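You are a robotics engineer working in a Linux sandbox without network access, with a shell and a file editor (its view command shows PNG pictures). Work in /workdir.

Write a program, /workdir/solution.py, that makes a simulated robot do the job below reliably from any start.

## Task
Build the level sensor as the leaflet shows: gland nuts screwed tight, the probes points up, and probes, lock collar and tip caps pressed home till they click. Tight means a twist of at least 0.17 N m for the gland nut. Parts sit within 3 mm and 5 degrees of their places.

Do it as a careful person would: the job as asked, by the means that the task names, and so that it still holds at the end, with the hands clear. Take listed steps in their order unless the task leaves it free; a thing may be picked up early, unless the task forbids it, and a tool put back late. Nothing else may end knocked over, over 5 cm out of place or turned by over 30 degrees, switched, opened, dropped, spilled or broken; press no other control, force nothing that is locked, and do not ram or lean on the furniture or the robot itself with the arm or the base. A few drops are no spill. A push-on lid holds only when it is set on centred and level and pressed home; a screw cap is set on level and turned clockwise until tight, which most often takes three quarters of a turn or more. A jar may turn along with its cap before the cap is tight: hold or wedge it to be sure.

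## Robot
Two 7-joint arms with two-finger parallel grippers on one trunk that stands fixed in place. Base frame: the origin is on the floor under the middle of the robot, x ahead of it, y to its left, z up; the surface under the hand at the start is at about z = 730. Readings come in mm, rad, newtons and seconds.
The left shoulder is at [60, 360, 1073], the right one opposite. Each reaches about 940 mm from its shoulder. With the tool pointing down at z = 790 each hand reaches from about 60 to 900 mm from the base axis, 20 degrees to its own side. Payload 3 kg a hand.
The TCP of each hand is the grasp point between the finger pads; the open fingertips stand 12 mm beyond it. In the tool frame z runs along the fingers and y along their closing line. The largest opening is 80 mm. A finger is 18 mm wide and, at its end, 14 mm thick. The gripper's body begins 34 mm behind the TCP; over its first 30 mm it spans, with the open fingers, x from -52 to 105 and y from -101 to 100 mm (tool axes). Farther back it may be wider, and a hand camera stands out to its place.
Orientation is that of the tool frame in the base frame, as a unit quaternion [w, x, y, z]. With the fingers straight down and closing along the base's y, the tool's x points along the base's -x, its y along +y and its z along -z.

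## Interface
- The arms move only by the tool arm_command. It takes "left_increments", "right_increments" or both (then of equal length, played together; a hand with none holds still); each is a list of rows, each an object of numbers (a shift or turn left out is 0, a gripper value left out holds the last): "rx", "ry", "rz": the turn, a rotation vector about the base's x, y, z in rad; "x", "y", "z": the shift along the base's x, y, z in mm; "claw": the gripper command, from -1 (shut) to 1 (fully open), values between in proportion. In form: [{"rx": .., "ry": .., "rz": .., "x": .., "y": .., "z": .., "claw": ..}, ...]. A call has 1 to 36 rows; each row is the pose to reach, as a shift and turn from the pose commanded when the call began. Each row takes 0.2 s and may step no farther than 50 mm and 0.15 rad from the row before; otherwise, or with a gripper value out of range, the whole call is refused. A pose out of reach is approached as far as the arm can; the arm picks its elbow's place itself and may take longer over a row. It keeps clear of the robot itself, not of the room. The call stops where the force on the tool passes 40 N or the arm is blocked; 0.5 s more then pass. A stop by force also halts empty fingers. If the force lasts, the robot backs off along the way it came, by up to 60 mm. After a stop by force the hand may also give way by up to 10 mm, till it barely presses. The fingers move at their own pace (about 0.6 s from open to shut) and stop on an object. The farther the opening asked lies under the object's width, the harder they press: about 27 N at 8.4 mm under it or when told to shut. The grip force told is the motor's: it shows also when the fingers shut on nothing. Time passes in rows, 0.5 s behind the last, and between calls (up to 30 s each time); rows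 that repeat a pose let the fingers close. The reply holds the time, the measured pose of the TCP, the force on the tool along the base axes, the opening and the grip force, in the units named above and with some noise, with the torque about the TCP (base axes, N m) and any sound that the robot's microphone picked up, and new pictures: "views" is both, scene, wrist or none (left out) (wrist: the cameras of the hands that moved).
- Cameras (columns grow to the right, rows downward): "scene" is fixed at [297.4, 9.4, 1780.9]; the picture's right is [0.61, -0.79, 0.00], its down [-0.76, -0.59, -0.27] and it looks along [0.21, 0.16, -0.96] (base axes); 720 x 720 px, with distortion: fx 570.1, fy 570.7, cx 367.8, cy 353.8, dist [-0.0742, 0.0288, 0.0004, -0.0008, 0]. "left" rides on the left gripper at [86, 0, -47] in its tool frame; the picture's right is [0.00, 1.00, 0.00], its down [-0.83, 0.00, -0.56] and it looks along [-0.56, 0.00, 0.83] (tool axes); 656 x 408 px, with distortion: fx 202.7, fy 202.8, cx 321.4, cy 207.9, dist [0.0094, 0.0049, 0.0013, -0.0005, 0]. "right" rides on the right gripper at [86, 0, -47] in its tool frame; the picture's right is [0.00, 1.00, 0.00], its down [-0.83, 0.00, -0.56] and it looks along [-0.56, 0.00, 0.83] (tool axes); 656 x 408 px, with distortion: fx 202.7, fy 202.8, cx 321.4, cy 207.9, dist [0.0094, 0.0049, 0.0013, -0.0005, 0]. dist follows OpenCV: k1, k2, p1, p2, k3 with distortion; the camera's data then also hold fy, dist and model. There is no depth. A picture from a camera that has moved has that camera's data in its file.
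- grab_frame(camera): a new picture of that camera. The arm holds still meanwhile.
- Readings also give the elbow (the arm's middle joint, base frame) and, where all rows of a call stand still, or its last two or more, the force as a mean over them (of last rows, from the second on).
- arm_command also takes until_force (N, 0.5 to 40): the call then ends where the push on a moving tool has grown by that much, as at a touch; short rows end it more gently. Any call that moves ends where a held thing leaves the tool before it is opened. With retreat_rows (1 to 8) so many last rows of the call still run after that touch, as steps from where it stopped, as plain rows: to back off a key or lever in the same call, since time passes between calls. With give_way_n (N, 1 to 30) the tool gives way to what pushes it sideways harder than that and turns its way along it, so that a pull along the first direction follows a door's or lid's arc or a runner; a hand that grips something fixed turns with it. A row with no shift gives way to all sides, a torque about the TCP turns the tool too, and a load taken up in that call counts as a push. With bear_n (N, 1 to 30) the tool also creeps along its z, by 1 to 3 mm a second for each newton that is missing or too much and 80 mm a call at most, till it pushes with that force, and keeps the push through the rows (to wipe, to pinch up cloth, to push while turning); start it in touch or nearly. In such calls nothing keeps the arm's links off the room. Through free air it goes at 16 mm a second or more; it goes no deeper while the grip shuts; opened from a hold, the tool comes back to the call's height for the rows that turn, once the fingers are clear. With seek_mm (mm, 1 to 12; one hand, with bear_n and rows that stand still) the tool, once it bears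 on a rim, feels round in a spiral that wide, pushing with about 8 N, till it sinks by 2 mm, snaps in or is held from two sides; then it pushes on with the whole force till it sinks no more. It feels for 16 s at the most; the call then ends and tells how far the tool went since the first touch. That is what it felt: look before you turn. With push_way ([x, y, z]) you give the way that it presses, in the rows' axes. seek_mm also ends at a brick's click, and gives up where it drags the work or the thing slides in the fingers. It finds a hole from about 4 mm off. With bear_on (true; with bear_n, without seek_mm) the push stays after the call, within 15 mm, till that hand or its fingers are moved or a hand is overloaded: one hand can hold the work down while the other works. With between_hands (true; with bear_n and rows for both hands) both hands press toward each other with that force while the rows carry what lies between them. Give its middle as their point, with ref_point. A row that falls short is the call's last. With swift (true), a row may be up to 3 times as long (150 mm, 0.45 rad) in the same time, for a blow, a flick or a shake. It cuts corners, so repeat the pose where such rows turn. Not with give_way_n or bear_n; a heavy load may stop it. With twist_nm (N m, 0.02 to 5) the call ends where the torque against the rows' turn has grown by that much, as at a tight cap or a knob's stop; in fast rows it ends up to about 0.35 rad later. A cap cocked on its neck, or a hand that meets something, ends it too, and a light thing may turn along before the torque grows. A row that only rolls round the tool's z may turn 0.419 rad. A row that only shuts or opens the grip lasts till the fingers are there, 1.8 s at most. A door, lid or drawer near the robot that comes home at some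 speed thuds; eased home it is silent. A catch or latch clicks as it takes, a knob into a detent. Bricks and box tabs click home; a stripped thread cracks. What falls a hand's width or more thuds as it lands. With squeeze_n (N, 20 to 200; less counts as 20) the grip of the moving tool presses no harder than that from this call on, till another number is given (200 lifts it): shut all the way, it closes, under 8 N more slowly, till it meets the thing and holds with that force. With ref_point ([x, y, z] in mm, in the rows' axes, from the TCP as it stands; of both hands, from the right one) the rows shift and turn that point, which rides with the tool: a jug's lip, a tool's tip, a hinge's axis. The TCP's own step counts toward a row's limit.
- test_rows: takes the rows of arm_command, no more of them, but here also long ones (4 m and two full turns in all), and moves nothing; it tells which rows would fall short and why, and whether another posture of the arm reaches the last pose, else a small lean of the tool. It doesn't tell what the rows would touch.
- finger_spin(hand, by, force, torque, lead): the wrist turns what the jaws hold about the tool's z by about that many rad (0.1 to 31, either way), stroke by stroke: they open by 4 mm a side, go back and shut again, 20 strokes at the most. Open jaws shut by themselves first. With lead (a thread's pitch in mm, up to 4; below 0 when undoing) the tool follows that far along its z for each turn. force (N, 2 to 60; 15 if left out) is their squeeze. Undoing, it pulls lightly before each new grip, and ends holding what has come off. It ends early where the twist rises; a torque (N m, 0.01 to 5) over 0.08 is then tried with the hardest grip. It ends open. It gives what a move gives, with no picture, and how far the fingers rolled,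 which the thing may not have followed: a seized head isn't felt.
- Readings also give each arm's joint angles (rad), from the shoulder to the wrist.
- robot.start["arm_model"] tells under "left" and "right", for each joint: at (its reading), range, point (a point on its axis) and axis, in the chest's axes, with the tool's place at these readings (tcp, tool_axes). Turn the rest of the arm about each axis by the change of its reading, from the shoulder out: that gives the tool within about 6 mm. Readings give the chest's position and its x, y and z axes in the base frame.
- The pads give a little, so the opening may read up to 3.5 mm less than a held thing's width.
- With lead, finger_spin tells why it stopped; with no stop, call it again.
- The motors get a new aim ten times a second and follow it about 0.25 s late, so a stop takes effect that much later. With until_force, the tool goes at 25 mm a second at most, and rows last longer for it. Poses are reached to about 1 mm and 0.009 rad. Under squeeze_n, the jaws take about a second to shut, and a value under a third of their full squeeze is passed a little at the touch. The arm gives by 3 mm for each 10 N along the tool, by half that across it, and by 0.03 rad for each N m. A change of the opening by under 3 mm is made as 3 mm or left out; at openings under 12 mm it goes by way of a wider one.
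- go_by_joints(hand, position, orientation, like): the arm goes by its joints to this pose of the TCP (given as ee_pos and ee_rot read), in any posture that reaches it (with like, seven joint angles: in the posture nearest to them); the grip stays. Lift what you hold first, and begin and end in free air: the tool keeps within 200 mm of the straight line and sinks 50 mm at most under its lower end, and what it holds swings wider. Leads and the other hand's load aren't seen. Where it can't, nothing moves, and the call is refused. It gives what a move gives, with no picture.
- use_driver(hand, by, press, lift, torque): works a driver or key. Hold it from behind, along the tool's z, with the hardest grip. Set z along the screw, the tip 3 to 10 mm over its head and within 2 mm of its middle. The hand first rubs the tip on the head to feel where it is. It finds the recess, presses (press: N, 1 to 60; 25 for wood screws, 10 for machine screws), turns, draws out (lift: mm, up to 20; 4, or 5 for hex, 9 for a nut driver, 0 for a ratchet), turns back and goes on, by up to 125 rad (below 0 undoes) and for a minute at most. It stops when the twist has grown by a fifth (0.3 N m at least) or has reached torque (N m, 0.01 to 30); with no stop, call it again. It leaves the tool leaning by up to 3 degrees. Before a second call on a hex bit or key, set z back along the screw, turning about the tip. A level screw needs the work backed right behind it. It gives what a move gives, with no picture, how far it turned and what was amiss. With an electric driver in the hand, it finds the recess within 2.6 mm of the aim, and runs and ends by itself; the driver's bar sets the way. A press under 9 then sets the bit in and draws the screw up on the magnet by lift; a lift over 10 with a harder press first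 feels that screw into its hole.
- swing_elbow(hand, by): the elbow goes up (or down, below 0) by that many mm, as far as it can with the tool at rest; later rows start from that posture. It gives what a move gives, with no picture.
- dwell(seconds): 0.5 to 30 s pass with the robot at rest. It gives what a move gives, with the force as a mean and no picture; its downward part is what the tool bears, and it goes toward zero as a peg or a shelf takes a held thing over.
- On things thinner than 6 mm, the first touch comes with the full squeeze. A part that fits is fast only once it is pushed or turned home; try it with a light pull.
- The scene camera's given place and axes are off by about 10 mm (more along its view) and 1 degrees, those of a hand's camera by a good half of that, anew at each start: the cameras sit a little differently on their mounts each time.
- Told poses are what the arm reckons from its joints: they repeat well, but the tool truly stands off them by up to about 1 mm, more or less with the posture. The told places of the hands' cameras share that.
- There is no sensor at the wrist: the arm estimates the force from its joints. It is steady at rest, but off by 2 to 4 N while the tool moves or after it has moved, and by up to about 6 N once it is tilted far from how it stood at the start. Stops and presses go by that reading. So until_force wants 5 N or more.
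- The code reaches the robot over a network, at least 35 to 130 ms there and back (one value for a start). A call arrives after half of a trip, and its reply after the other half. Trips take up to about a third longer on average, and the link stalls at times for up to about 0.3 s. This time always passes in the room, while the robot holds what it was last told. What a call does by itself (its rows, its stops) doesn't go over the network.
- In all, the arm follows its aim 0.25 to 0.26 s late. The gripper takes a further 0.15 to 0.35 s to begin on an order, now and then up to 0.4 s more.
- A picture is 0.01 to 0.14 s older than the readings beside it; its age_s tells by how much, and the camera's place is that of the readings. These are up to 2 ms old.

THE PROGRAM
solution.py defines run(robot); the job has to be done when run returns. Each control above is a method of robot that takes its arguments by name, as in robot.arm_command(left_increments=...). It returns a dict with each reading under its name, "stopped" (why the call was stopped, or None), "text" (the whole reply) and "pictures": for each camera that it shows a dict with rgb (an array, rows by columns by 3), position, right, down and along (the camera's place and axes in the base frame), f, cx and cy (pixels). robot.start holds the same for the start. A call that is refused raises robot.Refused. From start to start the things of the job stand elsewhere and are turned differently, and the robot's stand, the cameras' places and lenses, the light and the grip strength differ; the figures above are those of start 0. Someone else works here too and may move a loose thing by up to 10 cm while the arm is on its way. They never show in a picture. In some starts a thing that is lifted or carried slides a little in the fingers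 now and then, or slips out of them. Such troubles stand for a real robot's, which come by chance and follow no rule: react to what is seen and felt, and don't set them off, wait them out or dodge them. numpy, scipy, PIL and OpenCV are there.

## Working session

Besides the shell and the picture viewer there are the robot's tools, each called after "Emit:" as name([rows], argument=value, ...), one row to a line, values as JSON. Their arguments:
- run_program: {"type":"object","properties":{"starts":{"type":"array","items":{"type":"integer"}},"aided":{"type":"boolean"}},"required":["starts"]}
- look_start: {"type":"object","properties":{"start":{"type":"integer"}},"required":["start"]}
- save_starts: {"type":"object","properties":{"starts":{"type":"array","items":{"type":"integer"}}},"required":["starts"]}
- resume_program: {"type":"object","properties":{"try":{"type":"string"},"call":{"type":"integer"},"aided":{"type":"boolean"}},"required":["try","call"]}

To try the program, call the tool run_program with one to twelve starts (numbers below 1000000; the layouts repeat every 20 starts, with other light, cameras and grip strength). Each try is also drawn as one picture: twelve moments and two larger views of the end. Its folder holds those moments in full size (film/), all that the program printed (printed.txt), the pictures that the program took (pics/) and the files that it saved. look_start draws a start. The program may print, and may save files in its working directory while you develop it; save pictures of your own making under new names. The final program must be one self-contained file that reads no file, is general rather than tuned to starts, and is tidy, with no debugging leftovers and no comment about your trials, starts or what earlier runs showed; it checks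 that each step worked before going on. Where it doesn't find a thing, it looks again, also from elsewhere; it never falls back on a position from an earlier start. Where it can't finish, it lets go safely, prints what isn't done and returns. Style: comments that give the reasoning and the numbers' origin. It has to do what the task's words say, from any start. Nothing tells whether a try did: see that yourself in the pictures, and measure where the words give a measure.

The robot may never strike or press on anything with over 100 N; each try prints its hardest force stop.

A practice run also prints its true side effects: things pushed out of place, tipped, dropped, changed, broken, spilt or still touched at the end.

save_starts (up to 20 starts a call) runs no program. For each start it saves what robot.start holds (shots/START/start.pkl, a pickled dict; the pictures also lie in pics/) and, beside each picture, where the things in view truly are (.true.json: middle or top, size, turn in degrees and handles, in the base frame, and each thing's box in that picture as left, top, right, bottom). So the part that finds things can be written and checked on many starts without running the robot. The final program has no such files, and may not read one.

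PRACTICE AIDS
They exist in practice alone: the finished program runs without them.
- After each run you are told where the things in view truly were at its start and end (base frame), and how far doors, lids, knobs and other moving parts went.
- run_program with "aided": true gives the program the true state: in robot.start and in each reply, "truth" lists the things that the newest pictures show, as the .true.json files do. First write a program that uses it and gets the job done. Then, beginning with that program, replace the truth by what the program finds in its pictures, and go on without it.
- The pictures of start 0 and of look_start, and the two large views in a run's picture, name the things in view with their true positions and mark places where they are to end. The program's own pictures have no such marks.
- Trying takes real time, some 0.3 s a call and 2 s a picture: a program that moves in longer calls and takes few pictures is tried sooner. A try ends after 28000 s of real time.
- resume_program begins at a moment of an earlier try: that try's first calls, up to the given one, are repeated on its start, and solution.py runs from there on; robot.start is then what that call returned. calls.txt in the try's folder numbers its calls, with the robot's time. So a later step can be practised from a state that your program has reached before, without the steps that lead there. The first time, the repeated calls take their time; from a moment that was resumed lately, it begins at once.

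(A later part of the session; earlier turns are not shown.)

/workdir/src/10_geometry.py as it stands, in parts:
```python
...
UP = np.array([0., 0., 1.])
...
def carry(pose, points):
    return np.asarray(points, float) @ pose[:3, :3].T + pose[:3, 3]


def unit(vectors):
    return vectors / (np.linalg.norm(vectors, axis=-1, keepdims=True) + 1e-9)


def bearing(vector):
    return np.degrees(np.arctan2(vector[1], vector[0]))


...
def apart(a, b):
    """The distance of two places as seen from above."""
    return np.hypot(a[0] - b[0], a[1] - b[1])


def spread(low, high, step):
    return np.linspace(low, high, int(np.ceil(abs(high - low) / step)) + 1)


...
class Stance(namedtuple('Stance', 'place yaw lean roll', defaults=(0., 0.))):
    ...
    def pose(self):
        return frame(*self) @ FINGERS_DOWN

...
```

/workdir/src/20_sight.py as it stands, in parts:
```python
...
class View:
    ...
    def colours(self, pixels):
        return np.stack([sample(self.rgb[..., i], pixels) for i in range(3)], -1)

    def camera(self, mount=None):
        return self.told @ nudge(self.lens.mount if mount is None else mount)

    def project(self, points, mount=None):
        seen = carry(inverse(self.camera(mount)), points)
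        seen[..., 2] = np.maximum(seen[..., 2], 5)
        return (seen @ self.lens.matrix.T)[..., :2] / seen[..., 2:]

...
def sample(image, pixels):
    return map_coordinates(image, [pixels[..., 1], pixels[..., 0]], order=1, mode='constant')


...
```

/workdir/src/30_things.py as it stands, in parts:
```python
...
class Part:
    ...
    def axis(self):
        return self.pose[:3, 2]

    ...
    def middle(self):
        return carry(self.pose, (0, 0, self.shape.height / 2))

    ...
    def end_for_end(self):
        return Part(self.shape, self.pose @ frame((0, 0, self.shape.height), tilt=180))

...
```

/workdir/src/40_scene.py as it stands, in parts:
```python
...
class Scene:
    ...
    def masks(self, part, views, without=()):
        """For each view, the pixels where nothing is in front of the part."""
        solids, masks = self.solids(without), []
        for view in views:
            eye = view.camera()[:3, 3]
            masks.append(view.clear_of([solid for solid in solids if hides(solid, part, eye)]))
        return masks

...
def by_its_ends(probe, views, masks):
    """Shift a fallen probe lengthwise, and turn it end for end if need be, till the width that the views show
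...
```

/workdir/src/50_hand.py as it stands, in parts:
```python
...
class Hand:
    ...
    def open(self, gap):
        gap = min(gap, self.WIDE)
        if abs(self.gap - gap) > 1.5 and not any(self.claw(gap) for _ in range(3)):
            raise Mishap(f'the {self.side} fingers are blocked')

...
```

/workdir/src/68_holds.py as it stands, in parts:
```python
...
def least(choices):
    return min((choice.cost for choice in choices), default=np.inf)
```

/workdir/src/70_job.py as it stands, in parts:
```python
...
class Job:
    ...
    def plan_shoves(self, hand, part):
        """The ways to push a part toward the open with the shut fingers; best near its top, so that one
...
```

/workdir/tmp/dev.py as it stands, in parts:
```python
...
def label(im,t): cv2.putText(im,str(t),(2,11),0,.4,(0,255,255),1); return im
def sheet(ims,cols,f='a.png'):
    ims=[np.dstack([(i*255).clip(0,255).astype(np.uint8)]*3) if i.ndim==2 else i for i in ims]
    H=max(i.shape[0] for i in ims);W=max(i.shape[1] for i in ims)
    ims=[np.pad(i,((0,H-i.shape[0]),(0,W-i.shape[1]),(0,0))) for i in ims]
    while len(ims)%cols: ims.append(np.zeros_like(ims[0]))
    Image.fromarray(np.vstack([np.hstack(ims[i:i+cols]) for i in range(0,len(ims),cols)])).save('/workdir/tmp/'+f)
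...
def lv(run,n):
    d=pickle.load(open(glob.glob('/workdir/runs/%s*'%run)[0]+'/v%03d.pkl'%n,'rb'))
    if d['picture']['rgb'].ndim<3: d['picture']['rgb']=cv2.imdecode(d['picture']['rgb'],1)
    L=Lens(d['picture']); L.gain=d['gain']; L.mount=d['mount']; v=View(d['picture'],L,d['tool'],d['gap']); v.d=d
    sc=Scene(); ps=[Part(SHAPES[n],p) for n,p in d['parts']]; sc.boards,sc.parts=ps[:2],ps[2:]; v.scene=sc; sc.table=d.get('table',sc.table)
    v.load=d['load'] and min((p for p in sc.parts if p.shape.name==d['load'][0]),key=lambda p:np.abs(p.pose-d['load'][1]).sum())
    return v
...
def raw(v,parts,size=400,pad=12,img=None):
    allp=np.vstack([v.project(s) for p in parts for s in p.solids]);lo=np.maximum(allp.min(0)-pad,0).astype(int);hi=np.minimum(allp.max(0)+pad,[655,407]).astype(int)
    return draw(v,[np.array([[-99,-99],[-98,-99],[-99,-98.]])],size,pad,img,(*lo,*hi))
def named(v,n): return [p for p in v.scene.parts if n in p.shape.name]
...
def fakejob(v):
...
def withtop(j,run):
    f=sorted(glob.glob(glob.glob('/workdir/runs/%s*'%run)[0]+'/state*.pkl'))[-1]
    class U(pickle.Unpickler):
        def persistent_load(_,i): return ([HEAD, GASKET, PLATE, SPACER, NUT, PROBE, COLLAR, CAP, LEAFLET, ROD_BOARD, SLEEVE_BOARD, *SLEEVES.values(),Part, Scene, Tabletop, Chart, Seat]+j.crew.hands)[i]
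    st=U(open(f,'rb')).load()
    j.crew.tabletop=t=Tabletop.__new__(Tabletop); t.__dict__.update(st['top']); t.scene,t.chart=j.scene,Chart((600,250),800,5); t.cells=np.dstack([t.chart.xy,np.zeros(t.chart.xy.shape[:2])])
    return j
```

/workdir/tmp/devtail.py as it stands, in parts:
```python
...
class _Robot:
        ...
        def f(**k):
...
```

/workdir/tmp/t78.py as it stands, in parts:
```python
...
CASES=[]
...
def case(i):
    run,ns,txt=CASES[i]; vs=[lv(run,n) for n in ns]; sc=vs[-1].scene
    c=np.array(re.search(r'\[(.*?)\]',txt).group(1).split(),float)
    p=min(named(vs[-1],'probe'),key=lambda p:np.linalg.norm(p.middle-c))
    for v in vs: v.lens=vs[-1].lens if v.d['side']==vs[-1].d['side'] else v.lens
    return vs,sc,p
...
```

```bash
cd /workdir; cat > tmp/t80.py <<'E'
exec(open('/workdir/tmp/dev.py').read())
v=lv('023_start61',224); j=withtop(fakejob(v),'023_start61')
cap=[p for p in named(v,'cap') if p.middle[2]<750][0]
print(cap.middle, bearing(cap.axis), j.work.head.foot, bearing(j.work.head.pose[:,0]))
for h in j.crew.hands:
    t=time.time(); c=j.plan_shoves(h,cap); print(h.side,len(c),least(c),time.time()-t)
for p in j.scene.parts+j.scene.boards: print(p.shape.name,p.middle)
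sheet([raw(lv('023_start61',n),[cap],400,90) for n in (218,219,220)],3)
E
python tmp/t80.py
```

```text
[576.95 134.59 735.8 ] -75.5669017962954 [518.53 189.45 730.  ] 178.76604130301038
left 0 inf 0.9516711235046387
right 0 inf 0.7498362064361572
leaflet [832.99 233.79 861.65]
lock collar [518.53 189.45 938.  ]
tip cap [472.54 190.44 960.5 ]
probe [472.54 190.44 865.  ]
probe [518.53 189.45 865.  ]
probe [564.52 188.46 865.  ]
sensor head [518.53 189.45 751.5 ]
gasket [518.53 189.45 776.  ]
mounting plate [518.53 189.45 780.5 ]
gland nut [472.54 190.44 792.  ]
gland nut [518.53 189.45 792.  ]
gland nut [564.52 188.46 792.  ]
yellow sleeve [564.52 188.46 862.  ]
red sleeve [518.53 189.45 862.  ]
green sleeve [472.54 190.44 862.  ]
spacer bar [518.53 189.45 927.5 ]
tip cap [518.53 189.45 960.5 ]
tip cap [576.95 134.59 735.8 ]
board of the probes [603.45 616.59 734.5 ]
board of the sleeves [604.1   -4.64 734.5 ]
```

View /workdir/tmp/a.png

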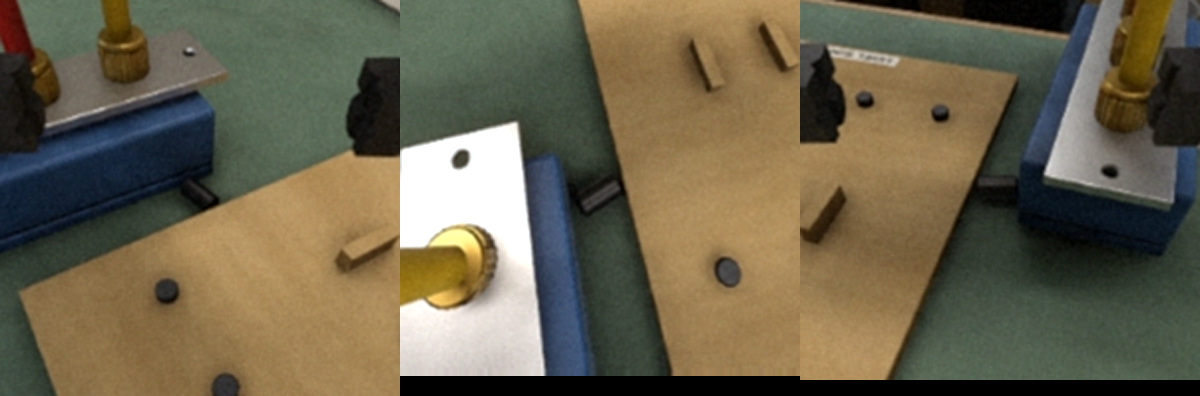

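```bash
cd /workdir; grep -v 'test:' runs/023_start77/log.txt | awk '/INJECTED DROP gland/{f=1} f' | grep -v 'swing_elbow' | grep -v 'best 0.[01]' | head -70 | cut -c1-170
```

```text
 505.8 #324     INJECTED DROP gland nut [573.8, 119.2, 830.1]
 513.1 #325 MISHAP in follow the gland nut slipped out of the fingers
 513.1 #325 == gland nut in the middle go 1 
 513.1 #325   search gland nut [573.2 120.8 821.7] t0 {'everywhere': False}
 518.6 #329   look v063 right [ 437.8  -97.2 1109.5] 0 -0 q [ 0.1 -0.3  0.5  2.3  0.2  1.2  0.5]
 520.4 #332   look v064 left [ 438.2  451.8 1109.4] -0 0 q [-1.  -0.7  0.6  2.5  0.4  1.3 -0.6]
 526.4 #337   look v065 left [597.1 120.7 891.3] 0 -0 q [-1.8 -0.6  2.2  2.   0.7  0.9 -0. ]
 529.6 #340   look v066 left [580.3  97.1 891.8] -75 0 q [-1.9 -0.5  2.4  2.1  0.5  0.8 -1.2]
 532.9 #343   look v067 left [552.  107.8 892. ] -150 -0 q [-2.  -0.4  2.5  2.2  0.4  0.7 -2.4]
 542.1 #347   look v068 left [579.6 145.5 892. ] 75 0 q [-2.1 -0.4  2.5  2.2  0.4  0.7  1.5]
 544.3 #350   look v069 left [537.5 157.4 855.8] 45 -0 q [-2.  -0.4  2.5  2.3  0.4  0.6  0.9]
 547.5 #353   look v070 left [542.2 127.7 856.1] -30 0 q [-2.  -0.4  2.5  2.3  0.4  0.6 -0.4]
 547.5 #353     fit(track) 0.75 sensor head d [-0.1  0.1  0. ] 
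 547.5 #353   track True [520.3 140.3 730. ] -179.9
 547.5 #353   found_in None clicks 0 0
 547.5 #353   search gland nut [573.2 120.8 821.7] t0 {'everywhere': True}
 552.3 #357   look v071 left [ 361.8  451.5 1110.3] -0 0 q [-2.8  0.9  2.6  2.6 -0.4  1.4  0.1]
 554.9 #360   look v072 right [ 361.1  -97.1 1109.8] 0 0 q [ 0.1 -0.6  0.5  2.4  0.3  1.2  0.5]
 560.9 #365   look v073 left [559.7 152.8 892. ] -0 0 q [-1.9 -0.4  2.3  2.2  0.4  0.7  0.1]
 564.1 #368   look v074 left [541.6 129.4 892. ] -75 0 q [-2.  -0.3  2.5  2.3  0.3  0.7 -1.1]
 567.3 #371   look v075 left [513.4 140.2 891.8] -150 0 q [-2.  -0.2  2.4  2.4  0.2  0.6 -2.3]
 576.3 #375   look v076 left [541.4 176.9 892. ] 75 -0 q [-1.9 -0.3  2.3  2.3  0.4  0.6  1.4]
 585.2 #381   look v077 right [511.2  63.3 891.7] -0 -0 q [ 0.3  0.5  0.5  1.9 -0.3  0.8  1. ]
 588.4 #384   look v078 right [493.7  87.5 891.7] 75 -0 q [ 0.1  0.6  0.7  1.9 -0.5  0.8 -0.2]
 591.6 #387   look v079 right [465.1  75.9 891.8] 150 0 q [-0.1  0.6  1.   2.  -0.7  0.9 -1.4]
 596.6 #391   look v080 right [468.9  46.2 892.1] 225 -0 q [ 0.4  0.4  0.4  2.1 -0.2  0.7 -3. ]
 609.2 #396   look v081 left [511.5 305.1 892.2] -0 0 q [-1.3  0.3  1.4  2.5 -0.6  0.6  0.5]
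 613.8 #400   look v082 left [493.1 279.8 891.5] -75 -0 q [-1.3  0.2  1.5  2.6 -0.3  0.6 -0.9]
 617.0 #403   look v083 left [465.5 292.1 891.8] -150 0 q [-1.6  0.5  1.6  2.6 -0.8  0.7 -1.9]
 624.6 #406   look v084 left [492.6 328.8 891.9] 75 -0 q [-1.8  0.   1.8  2.6 -0.   0.5  1.4]
 633.7 #412   look v085 right [706.7  63.3 892.2] 0 -0 q [ 0.2  1.   0.6  1.1 -0.5  1.2  0.8]
 639.5 #415   look v086 right [702.5  69.5 891.3] 165 -0 q [ 0.1  1.2  0.9  1.  -0.9  1.3 -2. ]
 643.1 #418   look v087 right [721.2  44.1 892.1] 75 -0 q [ 0.1  1.1  0.8  1.  -0.7  1.2 -0.5]
 648.5 #421   look v088 right [744.8  -3.8 891.9] -75 0 q [ 0.2  1.   0.4  1.1 -0.4  1.1  1.9]
 648.5 #421   best 0.65 gland nut [812.1  86.2 741.8] t90 err [ 0.1  0.2 -0.2] truetilt 90
 648.5 #421   best 0.44 gland nut [629.2   6.7 741.8] t90 err [-126.8   75.7   -0.2] truetilt 90
 661.5 #426   look v089 right [681.6  85.7 839.3] 180 0 q [ 0.1  1.2  0.9  1.1 -1.   1.2 -2.2]
 665.6 #431   look v090 right [699.4  21.6 838.7] 210 -0 q [-0.1  1.2  1.   1.2 -1.   1.2 -2.7]
 669.8 #435   look v091 right [687.1 119.2 776.5] 165 0 q [ 0.3  1.4  0.8  0.8 -0.9  1.2 -2. ]
 682.8 #442   look v092 left [751.1 304.  892.1] 0 0 q [-0.6  0.9  0.9  1.6 -0.7  1.1  0.5]
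 686.0 #445   look v093 left [733.4 280.9 891.7] -75 0 q [-0.7  1.   1.1  1.6 -0.9  1.1 -0.7]
 691.1 #449   look v094 left [705.  292.3 891.8] -150 -0 q [-0.2  0.5  0.3  1.8 -0.2  0.8 -2.4]
 698.7 #452   look v095 left [732.7 328.2 891.5] 75 0 q [ 0.3  0.6 -0.3  1.7  0.3  0.9  1.2]
 706.9 #458   look v096 right [ 511.3 -178.   891.8] -0 0 q [-1.8 -0.2  2.2  2.4  0.3  0.6  0.2]
 710.1 #461   look v097 right [ 493.6 -153.9  892.1] 75 -0 q [-1.9 -0.1  2.4  2.5  0.2  0.6 -1. ]
 713.2 #464   look v098 right [ 464.9 -165.4  891.8] 150 -0 q [-1.9 -0.   2.4  2.6  0.1  0.5 -2.2]
 720.9 #467   look v099 right [ 493.2 -201.7  891.7] -75 -0 q [-1.7 -0.1  2.1  2.5  0.2  0.6  1.5]
 720.9 #467   best 0.36 gland nut [617.5 -54.1 752. ] t48 err [-138.5   14.9   10. ] truetilt 90
 725.5 #470   look v100 right [ 738.3 -199.3  891.4] -60 0 q [-2.3 -0.8  2.4  1.6  0.6  1.   1. ]
 728.8 #473   look v101 right [ 751.6 -170.9  892. ] 15 -0 q [-2.3 -0.9  2.4  1.5  0.6  1.1 -0.3]
 731.9 #476   look v102 right [ 726.8 -153.4  892. ] 90 -0 q [-2.3 -0.8  2.5  1.6  0.6  1.  -1.6]
 735.2 #479   look v103 right [ 702.5 -170.7  892. ] 165 0 q [-2.3 -0.7  2.4  1.7  0.5  0.9 -2.9]
 735.2 #479   best 0.21 gland nut [697.  -85.2 750.8] t90 err [-59.  -16.2   8.8] truetilt 90
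 747.1 #485   look v104 left [511.5 546.3 891.4] -0 -0 q [-0.5  0.1  0.1  2.4 -0.   0.6 -0.4]
 750.3 #488   look v105 left [493.3 522.  891.9] -75 -0 q [-0.5  0.1  0.2  2.5 -0.   0.6 -1.7]
 753.5 #491   look v106 left [465.3 532.6 892.2] -150 0 q [-0.6  0.   0.2  2.6  0.   0.5 -3. ]
 761.1 #494   look v107 left [492.5 570.1 891.6] 75 0 q [-0.5  0.1  0.   2.5 -0.   0.6  0.9]
 767.4 #499   look v108 left [726.5 571.1 919.5] 90 0 q [-0.4  0.6  0.1  1.6 -0.   1.   1.3]
 773.3 #504   look v109 left [750.6 551.8 919.8] 15 -0 q [-0.5  0.7  0.3  1.5 -0.2  1.   0.1]
 776.9 #507   look v110 left [733.6 522.1 920.1] -75 0 q [-0.7  0.7  0.5  1.6 -0.4  1.  -1.3]
 782.9 #512   look v111 left [704.6 532.7 920.1] -150 -0 q [-0.9  0.7  0.8  1.7 -0.6  1.  -2.5]
 791.4 #517   look v112 left [474.1 765.4 891.3] -120 0 q [-1.4  0.4  0.7  2.1 -0.4  0.7 -2.6]
 795.6 #520   look v113 left [504.2 770.  891.8] -45 -0 q [-1.2  0.5  0.5  2.  -0.3  0.8 -1.3]
 802.6 #523   look v114 left [487.9 811.7 891.8] 90 0 q [-1.   0.5  0.2  1.9 -0.1  0.8  0.8]
 805.4 #526   look v115 left [425.4 751.5 892.3] 30 -0 q [-1.2  0.2  0.3  2.3 -0.1  0.6 -0.2]
 811.4 #529   look v116 left [720.6 763.4 891.7] -105 0 q [-0.9  1.   0.6  1.1 -0.6  1.2 -2.2]
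 821.0 #534   look v117 left [713.1 772.9 891.5] 45 -0 q [-0.7  1.   0.2  1.1 -0.2  1.1  0.3]
 826.3 #539   look v118 left [736.3 769.6 892.1] 120 0 q [-0.6  1.   0.   0.9 -0.   1.2  1.6]
 836.8 #544   look v119 left [744.4 769.5 892.6] -45 -0 q [-0.7  1.1  0.4  0.8 -0.4  1.3 -1.2]
 836.8 #544 MISHAP in build_in a gland nut is nowhere to be seen
```

```bash
cd /workdir; cat > tmp/t81.py <<'E'
exec(open('/workdir/tmp/dev.py').read())
v=lv('023_start77',91); 
for p in v.scene.parts+v.scene.boards: print(p.shape.name,p.middle, bearing(p.pose[:,0]))
print(v.scene.table)
nut=min(named(v,'nut'),key=lambda p:apart(p.middle,(812,86)))
sheet([raw(lv('023_start77',n),[nut],400,60) for n in (85,86,88,89,90,91)],3)
E
python tmp/t81.py; grep -n 'best' runs/023_start77/log.txt | sed -n '/ 669.8/p' | head
```

```text
leaflet [827.11 345.95 861.65] 2.5670045838425253
spacer bar [625.09 -15.26 755.5 ] 90.1902115555708
green sleeve [695.16 -35.03 800.  ] 90.1902115555708
yellow sleeve [695.34 -90.03 800.  ] 90.1902115555708
red sleeve [ 695.52 -145.03  800.  ] 90.1902115555708
gland nut [756.34 -69.47 741.8 ] -6.17056654020115
lock collar [606.36 -85.34 744.  ] -121.77634347912617
tip cap [ 655.23 -197.71  735.8 ] 160.28584324630822
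tip cap [480.99 -75.45 744.8 ] 161.07767099220885
probe [692.89 546.38 842.5 ] 84.71235514581623
probe [697.49 596.17 842.5 ] 84.71235514581623
probe [702.1  645.96 842.5 ] 84.71235514581623
sensor head [520.32 140.26 751.5 ] -179.8982614042428
tip cap [ 533.82 -115.34  750.  ] -118.26765912329168
gasket [520.32 140.26 776.  ] -179.8982614042428
mounting plate [520.32 140.26 780.5 ] -179.8982614042428
gland nut [474.32 140.17 792.  ] -179.8982614042428
gland nut [812.11  86.18 741.8 ] -127.28008980502794
board of the probes [609.63 569.15 734.5 ] -5.287644854183773
board of the sleeves [605.23 -55.33 734.5 ] 0.19021155557079877
[[ 405. -340.]
 [1190.  885.]]
257: 669.8 #435   best 0.00 gland nut [812.1  86.2 741.8] t90 err [ 0.1  0.2 -0.2] truetilt 90
```

View /workdir/tmp/a.png

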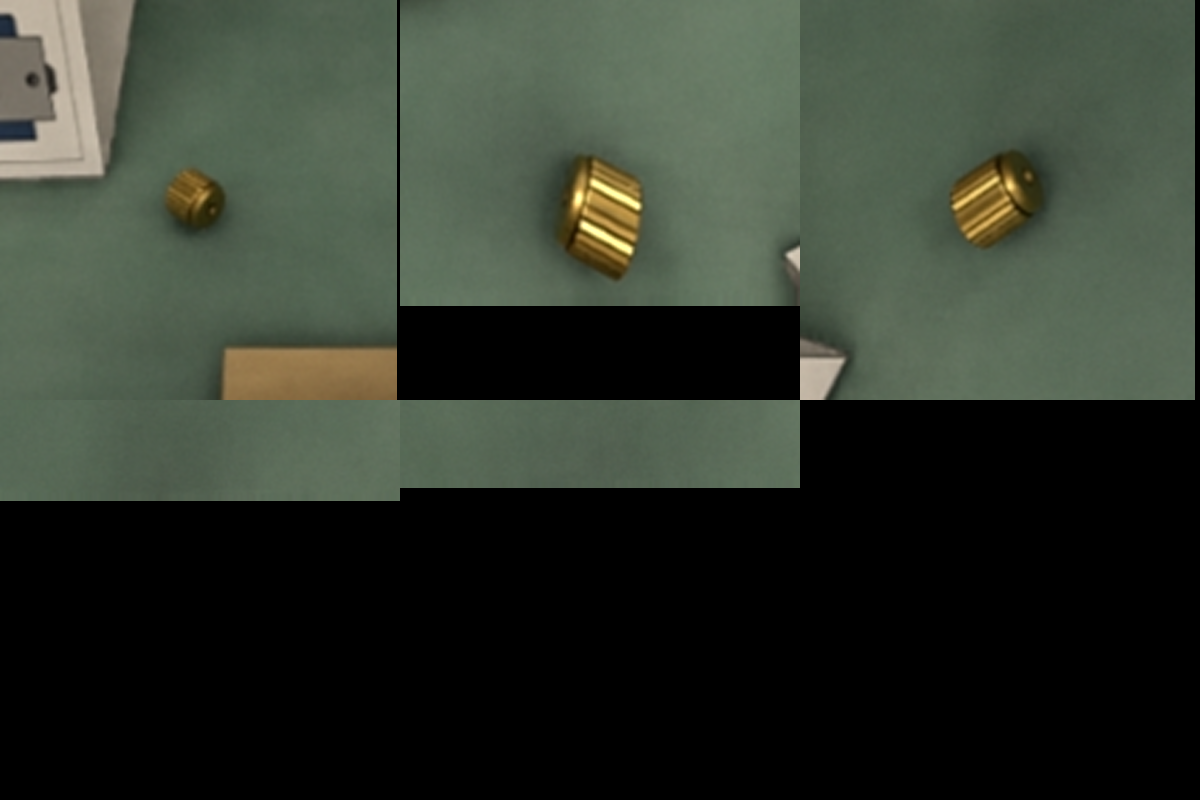

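```bash
cd /workdir; grep -v 'test:' runs/023_start68/log.txt | grep -n 'MISHAP\|INJECT\|DONE' | cut -c1-150 | head -70
```

```text
85: 134.4 #104 DONE gasket
124: 214.0 #164 DONE mounting plate
154: 388.1 #224 DONE gland nut at the cable gland
185: 580.4 #281 DONE gland nut in the middle
215: 678.5 #361 MISHAP in offer the gland nut on the outer stud did not go in
231: 731.3 #408 MISHAP in offer the gland nut on the outer stud did not go in
269: 921.4 #475 DONE gland nut on the outer stud
298: 990.3 #526 DONE probe at the cable gland
323:1046.8 #569 DONE probe in the middle
349:1103.7 #613 DONE probe on the outer stud
366:1147.7 #646     INJECTED DROP yellow sleeve [627.6, 154.5, 1087.8]
367:1155.4 #647 MISHAP in follow the yellow sleeve slipped out of the fingers
406:1266.7 #723 DONE yellow sleeve on the outer stud
435:1340.8 #772 DONE red sleeve in the middle
460:1393.9 #810 DONE green sleeve at the cable gland
484:1440.9 #847 DONE spacer bar
509:1497.5 #890 DONE lock collar in the middle
522:1527.8 #912     INJECTED DROP tip cap [512.9, 203.7, 998.7]
523:1535.8 #913 MISHAP in follow the tip cap slipped out of the fingers
596:1728.8 #1048 MISHAP in make_room the tip cap was hard to get at
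718:1970.9 #1228 MISHAP in build_in a tip cap is nowhere to be seen
748:2053.3 #1283 MISHAP in make_room the tip cap was hard to get at
887:2345.0 #1504 MISHAP in build_in a tip cap is nowhere to be seen
1012:2641.7 #1715 MISHAP in build_in a tip cap is nowhere to be seen
```

```bash
cd /workdir; grep -v 'test:' runs/023_start68/log.txt | sed -n '186,250p' | cut -c1-190; echo ......; grep -v 'test:' runs/023_start68/log.txt | sed -n '523,600p' | grep -v 'look\|swing\|best 0.[01]' | cut -c1-190
```

```text
 580.4 #281 STATE 4
 580.4 #281 == gland nut on the outer stud go 0 
 589.1 #286   look v047 right [589.7 198.3 855.4] 0 0 q [ 0.8  1.   0.   1.1 -0.   1.   0.8]
 592.5 #289   look v048 right [573.4 223.2 856.5] 75 -0 q [ 0.7  1.   0.3  1.1 -0.3  1.1 -0.4]
 592.5 #289     fit(track) 0.74 sensor head d [-0.7 -0.9  0. ] 
 592.5 #289   track True [565.  197.8 730. ] 176.0
 596.8 #293   look v049 right [519.  -20.3 776.9] 75 0 q [ 0.4  0.6  0.2  2.1 -0.3  0.5 -0.5]
 600.2 #296   look v050 right [491.2 -32.8 777. ] 150 0 q [ 0.1  0.6  0.5  2.2 -0.6  0.5 -1.6]
 603.5 #299   look v051 right [495.7 -63.  777. ] 225 -0 q [-0.2  0.7  0.7  2.2 -0.9  0.6 -2.7]
 603.5 #299   best 0.66 gland nut [513.9 -44.4 743.4] t26 err [-0.1  0.6  0.4] truetilt 28
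 603.5 #299   plan right gland nut 636 13
 603.5 #299   pick gland nut [513.9 -44.4 743.4] t26 
 610.8 #304   look v052 right [512.  -43.8 773.8] 182 0 q [-0.   0.7  0.6  2.1 -0.7  0.5 -2.1]
 610.8 #304     fit(pick) 0.82 gland nut d [0.4 0.1 0. ] 
 617.1 #309   take gland nut [514.3 -44.7 743.4] t26 right gap 22.9 stance [511.9 -44.8 752. ] 182 0 -0 grip [ 6.3  0.  16.7] up -26
 617.1 #309   offer 
 624.7 #314   look v053 right [609.8 193.4 823.2] 41 -25 q [ 0.8  0.9 -0.   1.5 -0.   0.3  0.1]
 624.7 #314   regard steady 0.49 z 0.60 free 0.86 dfoot [-4.8 -0.1  2.7] dlean 0.0 err [ 3.2  2.9 -1. ] truetilt 3
 624.7 #314     fit(track) 0.89 sensor head d [-1.1  0.6  0. ] 
 624.7 #314   track True [565.  197.8 730. ] 176.0
 629.0 #319     arm_command 6 [605.3, 189.6, 811.7] [0.9, -1.5, -0.9] 22.9 stopped in row 9 (right hand): TOUCH  
 635.5 #324     arm_command 6 [607.1, 191.5, 811.5] [-0.5, -0.2, 1.0] 22.9 stopped in row 5 (right hand): TOUCH  
 641.0 #329     arm_command 6 [603.9, 190.0, 811.7] [0.7, -1.8, -0.8] 22.9 stopped in row 5 (right hand): TOUCH  
 646.5 #334     arm_command 6 [605.8, 191.7, 811.7] [-0.4, -1.4, -1.1] 22.9 stopped in row 5 (right hand): TOUCH  
 652.4 #339     arm_command 6 [604.3, 188.4, 811.6] [0.9, -1.1, -0.7] 22.9 stopped in row 5 (right hand): TOUCH  
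 658.0 #344     arm_command 6 [608.2, 189.0, 811.6] [0.8, -2.0, -0.7] 22.9 stopped in row 5 (right hand): TOUCH  
 663.7 #349     arm_command 6 [605.8, 187.9, 811.7] [0.4, -2.3, -0.6] 22.9 stopped in row 5 (right hand): TOUCH  
 669.3 #354     arm_command 6 [608.7, 193.0, 809.9] [0.4, -1.0, -1.4] 22.9 stopped in row 5 (right hand): TOUCH  
 675.1 #359     arm_command 6 [604.2, 192.4, 811.5] [0.0, -1.7, 0.4] 22.9 stopped in row 5 (right hand): TOUCH  
 678.5 #361 MISHAP in offer the gland nut on the outer stud did not go in
 678.5 #361 == gland nut on the outer stud go 1 
 678.5 #361   offer 
 683.5 #366   look v054 right [613.5 188.  824.2] 116 -25 q [ 0.3  1.1  0.6  1.2 -0.2  0.8 -1.3]
 683.5 #366   regard steady 0.70 z 0.66 free 0.75 dfoot [-0.  -0.1  0. ] dlean 0.0 err [-2.4  4.4 -0.9] truetilt 3
 683.5 #366     fit(track) 0.70 sensor head d [-0.3  1.   0. ] 
 683.5 #366   track True [565.  197.8 730. ] 176.0
 687.9 #371     arm_command 6 [613.3, 188.6, 811.6] [-0.1, -0.5, -0.8] 22.9 stopped in row 9 (right hand): TOUCH  
 694.4 #376     arm_command 6 [614.4, 189.5, 811.5] [1.2, -0.5, -0.1] 22.9 stopped in row 5 (right hand): TOUCH  
 699.9 #381     arm_command 6 [612.9, 188.4, 811.4] [0.8, -0.1, 0.4] 22.9 stopped in row 4 (right hand): TOUCH  
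 703.3 #384     arm_command 6 [614.2, 186.2, 811.8] [0.1, -0.8, 0.0] 22.9 stopped in row 5 (right hand): TOUCH  
 708.8 #389     arm_command 6 [616.4, 187.5, 811.4] [0.3, -1.8, -1.4] 22.9 stopped in row 5 (right hand): TOUCH  
 713.5 #393     arm_command 6 [612.2, 190.9, 811.6] [0.7, 0.0, -1.3] 22.6 stopped in row 5 (right hand): TOUCH  
 719.0 #398     arm_command 6 [612.4, 186.6, 811.6] [-0.9, -2.0, -0.2] 22.6 stopped in row 5 (right hand): TOUCH  
 722.4 #401     arm_command 6 [616.3, 189.2, 811.5] [0.6, -0.4, -0.8] 22.6 stopped in row 5 (right hand): TOUCH  
 728.0 #406     arm_command 6 [616.3, 184.7, 811.8] [-0.2, -1.3, -0.7] 22.6 stopped in row 5 (right hand): TOUCH  
 731.3 #408 MISHAP in offer the gland nut on the outer stud did not go in
 731.3 #408 == gland nut on the outer stud go 2 
 731.3 #408   set_down 
 738.4 #413     arm_command 6 [529.8, -276.4, 748.9] [-0.3, -1.9, 0.2] 22.6 stopped in row 10 (right hand): TOUCH  
 742.1 #414   release [ 529.8 -276.4  748.9] 90 -20
 742.1 #414 == gland nut on the outer stud go 3 
 749.1 #419   look v055 right [564.7 223.5 856.2] 90 -0 q [ 0.6  1.   0.4  1.1 -0.4  1.1 -0.6]
 752.5 #422   look v056 right [540.9 204.1 856.4] 165 0 q [ 0.4  1.   0.6  1.3 -0.6  1.  -1.7]
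 752.5 #422     fit(track) 0.74 sensor head d [-0.3  0.5  0. ] 
 752.5 #422   track True [564.7 198.2 730. ] 176.1
 752.5 #422   found_in None clicks 0 0
 757.8 #426   look v057 right [ 506.3 -263.5  772.4] 165 -0 q [-0.4  0.5  0.5  2.5 -0.7  0.3 -2.2]
 761.2 #429   look v058 right [ 529.9 -244.9  772.7] 90 -0 q [-0.1  0.5  0.3  2.4 -0.4  0.3 -1.1]
 764.5 #432   look v059 right [ 554.9 -264.1  772. ] 15 0 q [ 0.2  0.5  0.   2.3 -0.   0.3 -0.1]
 764.5 #432   best 0.68 gland nut [ 529.9 -273.4  739. ] t0 err [-0.1  0.6  0. ] truetilt 0
 764.5 #432   plan right gland nut 420 14
 764.5 #432   plan left gland nut 214 13
 764.5 #432   pick gland nut [ 529.9 -273.4  739. ] t0 
 770.4 #436   look v060 right [ 529.6 -273.5  770.4] 70 -0 q [-0.   0.4  0.2  2.4 -0.3  0.3 -0.8]
 770.4 #436     fit(pick) 0.76 gland nut d [-0.2 -0.2  0. ] 
......
1535.8 #913 MISHAP in follow the tip cap slipped out of the fingers
1535.8 #913 == tip cap at the cable gland go 1 
1535.8 #913   search tip cap [518.2 200.1 996.3] t21 {'everywhere': False}
1573.4 #944     fit(track) 0.87 sensor head d [0.6 1.5 0. ] 
1573.4 #944   track True [564.9 198.9 730. ] 175.8
1573.4 #944   found_in None clicks 4 0
1573.4 #944   search tip cap [518.2 200.1 996.3] t21 {'everywhere': True}
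1639.7 #989   best 0.26 tip cap [449.2 220.3 744.8] t66 err [-107.8  302.3   -0.2] truetilt 88
1667.7 #1008   best 0.22 tip cap [443.   -3.3 735.8] t90 err [-114.    78.7   -9.2] truetilt 88
1667.7 #1008   best 0.64 tip cap [556.6 -81.4 744.8] t90 err [-0.4  0.6 -0.2] truetilt 88
1667.7 #1008   best 0.23 tip cap [443.2  -3.1 735.8] t90 err [-113.8   78.9   -9.2] truetilt 88
1709.8 #1034   best 0.30 tip cap [444.9 435.4 741.3] t34 err [-112.1  517.4   -3.7] truetilt 88
1709.8 #1034   best 0.24 tip cap [441.3 427.1 735.8] t90 err [-115.7  509.1   -9.2] truetilt 88
1709.8 #1034   best 0.44 tip cap [590.4 546.9 744.8] t90 err [ 33.4 628.9  -0.2] truetilt 88
1719.7 #1043   best 0.41 tip cap [599.1 546.  746.7] t84 err [ 42.1 628.    1.7] truetilt 88
1719.7 #1043   plan left tip cap 0 inf
1719.7 #1043   plan right tip cap 0 inf
1719.7 #1043   make_room tip cap [599.1 546.  746.7] t84 
1719.7 #1043   shove tip cap [599.1 546.  746.7] t84 
1725.4 #1047     arm_command 8 [591.7, 572.5, 765.0] [-0.9, 0.7, 1.7] 0.0 stopped in row 6 (left hand): TOUCH  
1728.8 #1048 MISHAP in make_room the tip cap was hard to get at
1728.8 #1048 == tip cap at the cable gland go 2 
1728.8 #1048   search tip cap [599.1 546.  746.7] t84 {'everywhere': False}
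```

```bash
cd /workdir; cat tmp/t78.py; cat tmp/ed.py
```

```text
exec(open('/workdir/tmp/dev.py').read())
import re
CASES=[]
for d in sorted(glob.glob('runs/02[013]_start*')):
    L=open(d+'/log.txt').read(); run=os.path.basename(d)
    for m in re.finditer(r'  ends (\S+) probe \[(.*?)\] t(\d+).*',L):
        ns=[int(x) for x in re.findall(r'look v(\d+)',L[:m.start()])[-7:]]
        CASES.append((run,ns,m.group(0)))
def case(i):
    run,ns,txt=CASES[i]; vs=[lv(run,n) for n in ns]; sc=vs[-1].scene
    c=np.array(re.search(r'\[(.*?)\]',txt).group(1).split(),float)
    p=min(named(vs[-1],'probe'),key=lambda p:np.linalg.norm(p.middle-c))
    for v in vs: v.lens=vs[-1].lens if v.d['side']==vs[-1].d['side'] else v.lens
    return vs,sc,p
if __name__=='__main__':
    print([(i,c[0],c[2][5:12]) for i,c in enumerate(CASES)])
    ims=[]
    for i in map(int,sys.argv[1:]):
        vs,sc,p=case(i)
        for v,z in zip(vs[3:],(0,0,199,199)):
            c=v.project(carry(p.pose,UP*z)).astype(int)
            ims.append(label(draw(v,[np.array([[-99,-99],[-98,-99],[-99,-98.]])],300,0,None,(*np.maximum(c-30,0),*(c+30))),'%d z%d'%(i,z)))
    sheet(ims,4)
def sub(p,old,new,n=1):
    s=open(p).read(); assert s.count(old)>=1,(p,old); open(p,'w').write(s.replace(old,new) if n==0 else s.replace(old,new,n))
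def between(p,a,b,new):
    s=open(p).read(); i=s.index(a); j=s.index(b,i); open(p,'w').write(s[:i]+new+s[j:])
G,I,T,S,H,V,J=['/workdir/src/%s.py'%n for n in ('10_geometry','20_sight','30_things','40_scene','50_hand','60_survey','70_job')]
D='/workdir/tmp/devtail.py'
W,K='/workdir/src/65_work.py','/workdir/src/68_holds.py'
```

```bash
cd /workdir; python tmp/t78.py 2 4 15 | cut -c1-900; python - <<'E'
import sys; sys.argv=['x']
src=open('/workdir/tmp/t78.py').read().split("if __name__")[0]; exec(src)
for i,c in enumerate(CASES): print(i,c[0],c[2])
E
```

```text
[(0, '020_start36', 's 1.07 '), (1, '020_start36', 's 1.16 '), (2, '021_start44', 's 0.87 '), (3, '021_start44', 's 1.53 '), (4, '023_start63', 's 1.14 '), (5, '023_start63', 's 0.83 '), (6, '023_start63', 's 0.97 '), (7, '023_start63', 's 1.21 '), (8, '023_start63', 's 1.21 '), (9, '023_start63', 's 1.00 '), (10, '023_start64', 's 0.99 '), (11, '023_start64', 's 1.68 '), (12, '023_start64', 's 1.27 '), (13, '023_start64', 's 1.16 '), (14, '023_start66', 's 1.34 '), (15, '023_start70', 's 0.85 '), (16, '023_start70', 's 1.09 ')]
0 020_start36   ends 1.07 probe [554.7 141.3 781.5] t90 err [ 0.7 -0.7 -3.5] truetilt 90 
1 020_start36   ends 1.16 probe [619.3 268.1 732. ] t90 err [ 0.3 -0.9  0. ] truetilt 90 
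2 021_start44   ends 0.87 probe [521.4 187.9 767.4] t112 err [ 0.4 -0.1 -0.6] truetilt 69 flip
3 021_start44   ends 1.53 probe [724.1 121.7 732. ] t90 err [ 0.1 -0.3  0. ] truetilt 90 flip
4 023_start63   ends 1.14 probe [547.8 247.8 732. ] t90 err [2.8 2.8 0. ] truetilt 90 flip
5 023_start63   ends 0.83 probe [477.5 244.4 732. ] t90 err [15.5 69.4  0. ] truetilt 90 
6 023_start63   ends 0.97 probe [680.2 149.4 732. ] t90 err [ 1.2 -0.6  0. ] truetilt 90 flip
7 023_start63   ends 1.21 probe [461.8 174.4 732. ] t90 err [-0.2 -0.6  0. ] truetilt 90 
8 023_start63   ends 1.21 probe [462.7 174.2 732. ] t90 err [ 0.7 -0.8  0. ] truetilt 90 
9 023_start63   ends 1.00 probe [675.7 214.5 732. ] t90 err [ 1.7 -0.5  0. ] truetilt 90 flip
10 023_start64   ends 0.99 probe [543.6 261.7 738.5] t87 err [1.6 2.7 0.5] truetilt 94 
11 023_start64   ends 1.68 probe [691.7 115.9 731.8] t90 err [-0.3 -0.1 -0.2] truetilt 90 flip
12 023_start64   ends 1.27 probe [691.1 112.7 732. ] t90 err [-1.9 -2.3  0. ] truetilt 90 flip
13 023_start64   ends 1.16 probe [585.5 155.5 732. ] t90 err [-0.5  0.5  0. ] truetilt 90 
14 023_start66   ends 1.34 probe [510.7 199.8 763. ] t71 err [ 0.7 -1.2 -0. ] truetilt 71 
15 023_start70   ends 0.85 probe [491.4 287.2 768.6] t111 err [-0.6  0.2  0.6] truetilt 69 flip
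16 023_start70   ends 1.09 probe [628.9 278.4 730.9] t90 err [-0.1 -0.6 -1.1] truetilt 90 
```

View /workdir/tmp/a.png

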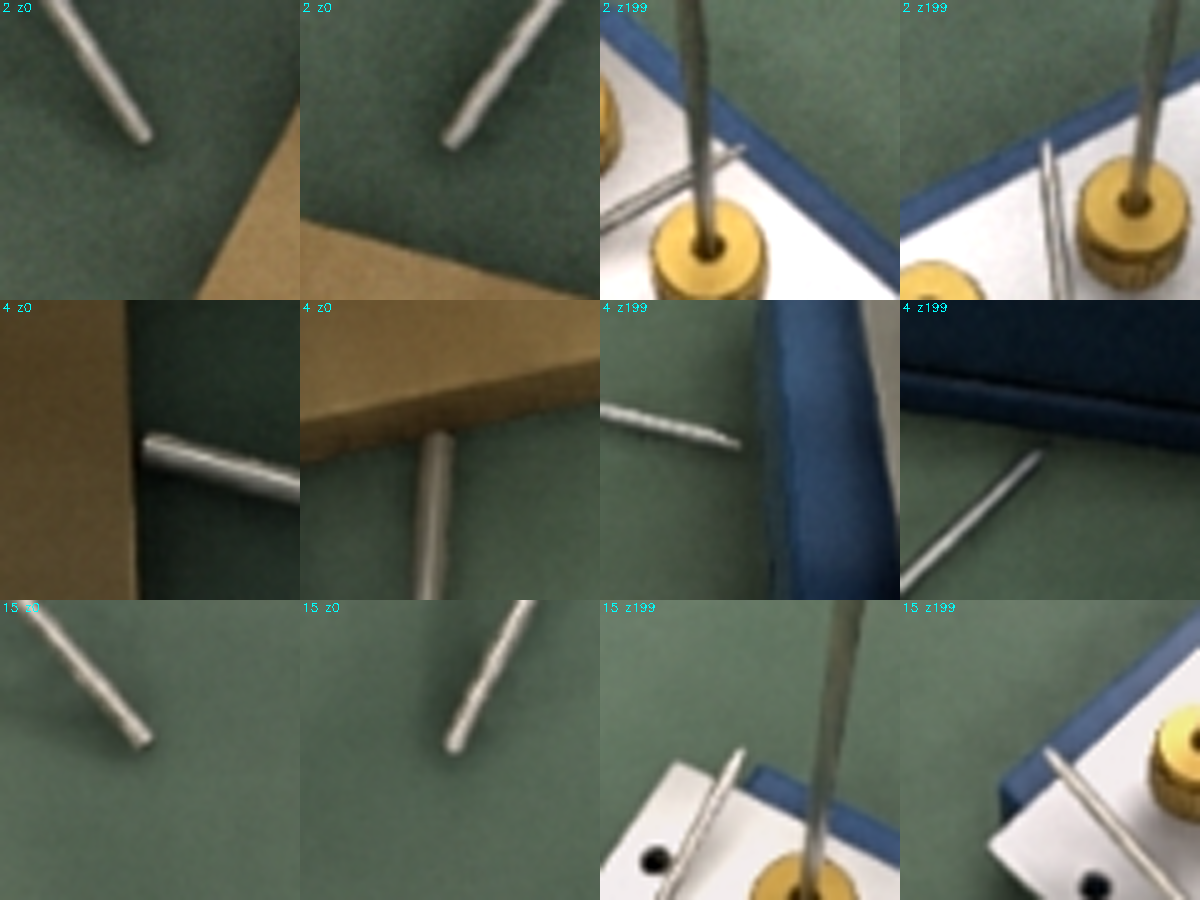

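```bash
cd /workdir; cat > tmp/t82.py <<'E'
import sys; sys.argv=['x']
exec(open('/workdir/tmp/t78.py').read().split("if __name__")[0])
DATA=[]
for i in range(len(CASES)):
    vs,sc,p=case(i); ms=sc.masks(p,vs,[p]); f=by_its_ends(p,vs,ms); t=f.part.end_for_end() if i in (2,4,15) else f.part
    DATA.append((vs,ms,p,t))
def strips(vs,ms,t):
    rows=[]
    for end,inw in ((0,1),(199,-1)):
        d=np.arange(-10,22,.25); axis=carry(t.pose,np.outer(end+inw*d,UP))
        near=sorted(zip(vs,ms),key=lambda vm:np.linalg.norm(vm[0].camera()[:3,3]-axis[40]))[:2]
        for v,m in near:
            aside=unit(np.cross(axis-v.camera()[:3,3],t.axis)); px=v.project(axis[:,None]+spread(-6,6,.25)[:,None]*aside[:,None])
            im=v.colours(px).clip(0,255); im[sample(m,px)==0]*=(1,.5,.5)
            rows.append(np.pad(cv2.resize(im.transpose(1,0,2).astype(np.uint8),None,fx=2,fy=1.2),((1,1),(2,2),(0,0))))
    return np.hstack(rows)
if __name__=='__main__':
    sheet([label(strips(vs,ms,t),i) for i,(vs,ms,p,t) in enumerate(DATA)],1)
E
python tmp/t82.py
```

```text
(no output)
```

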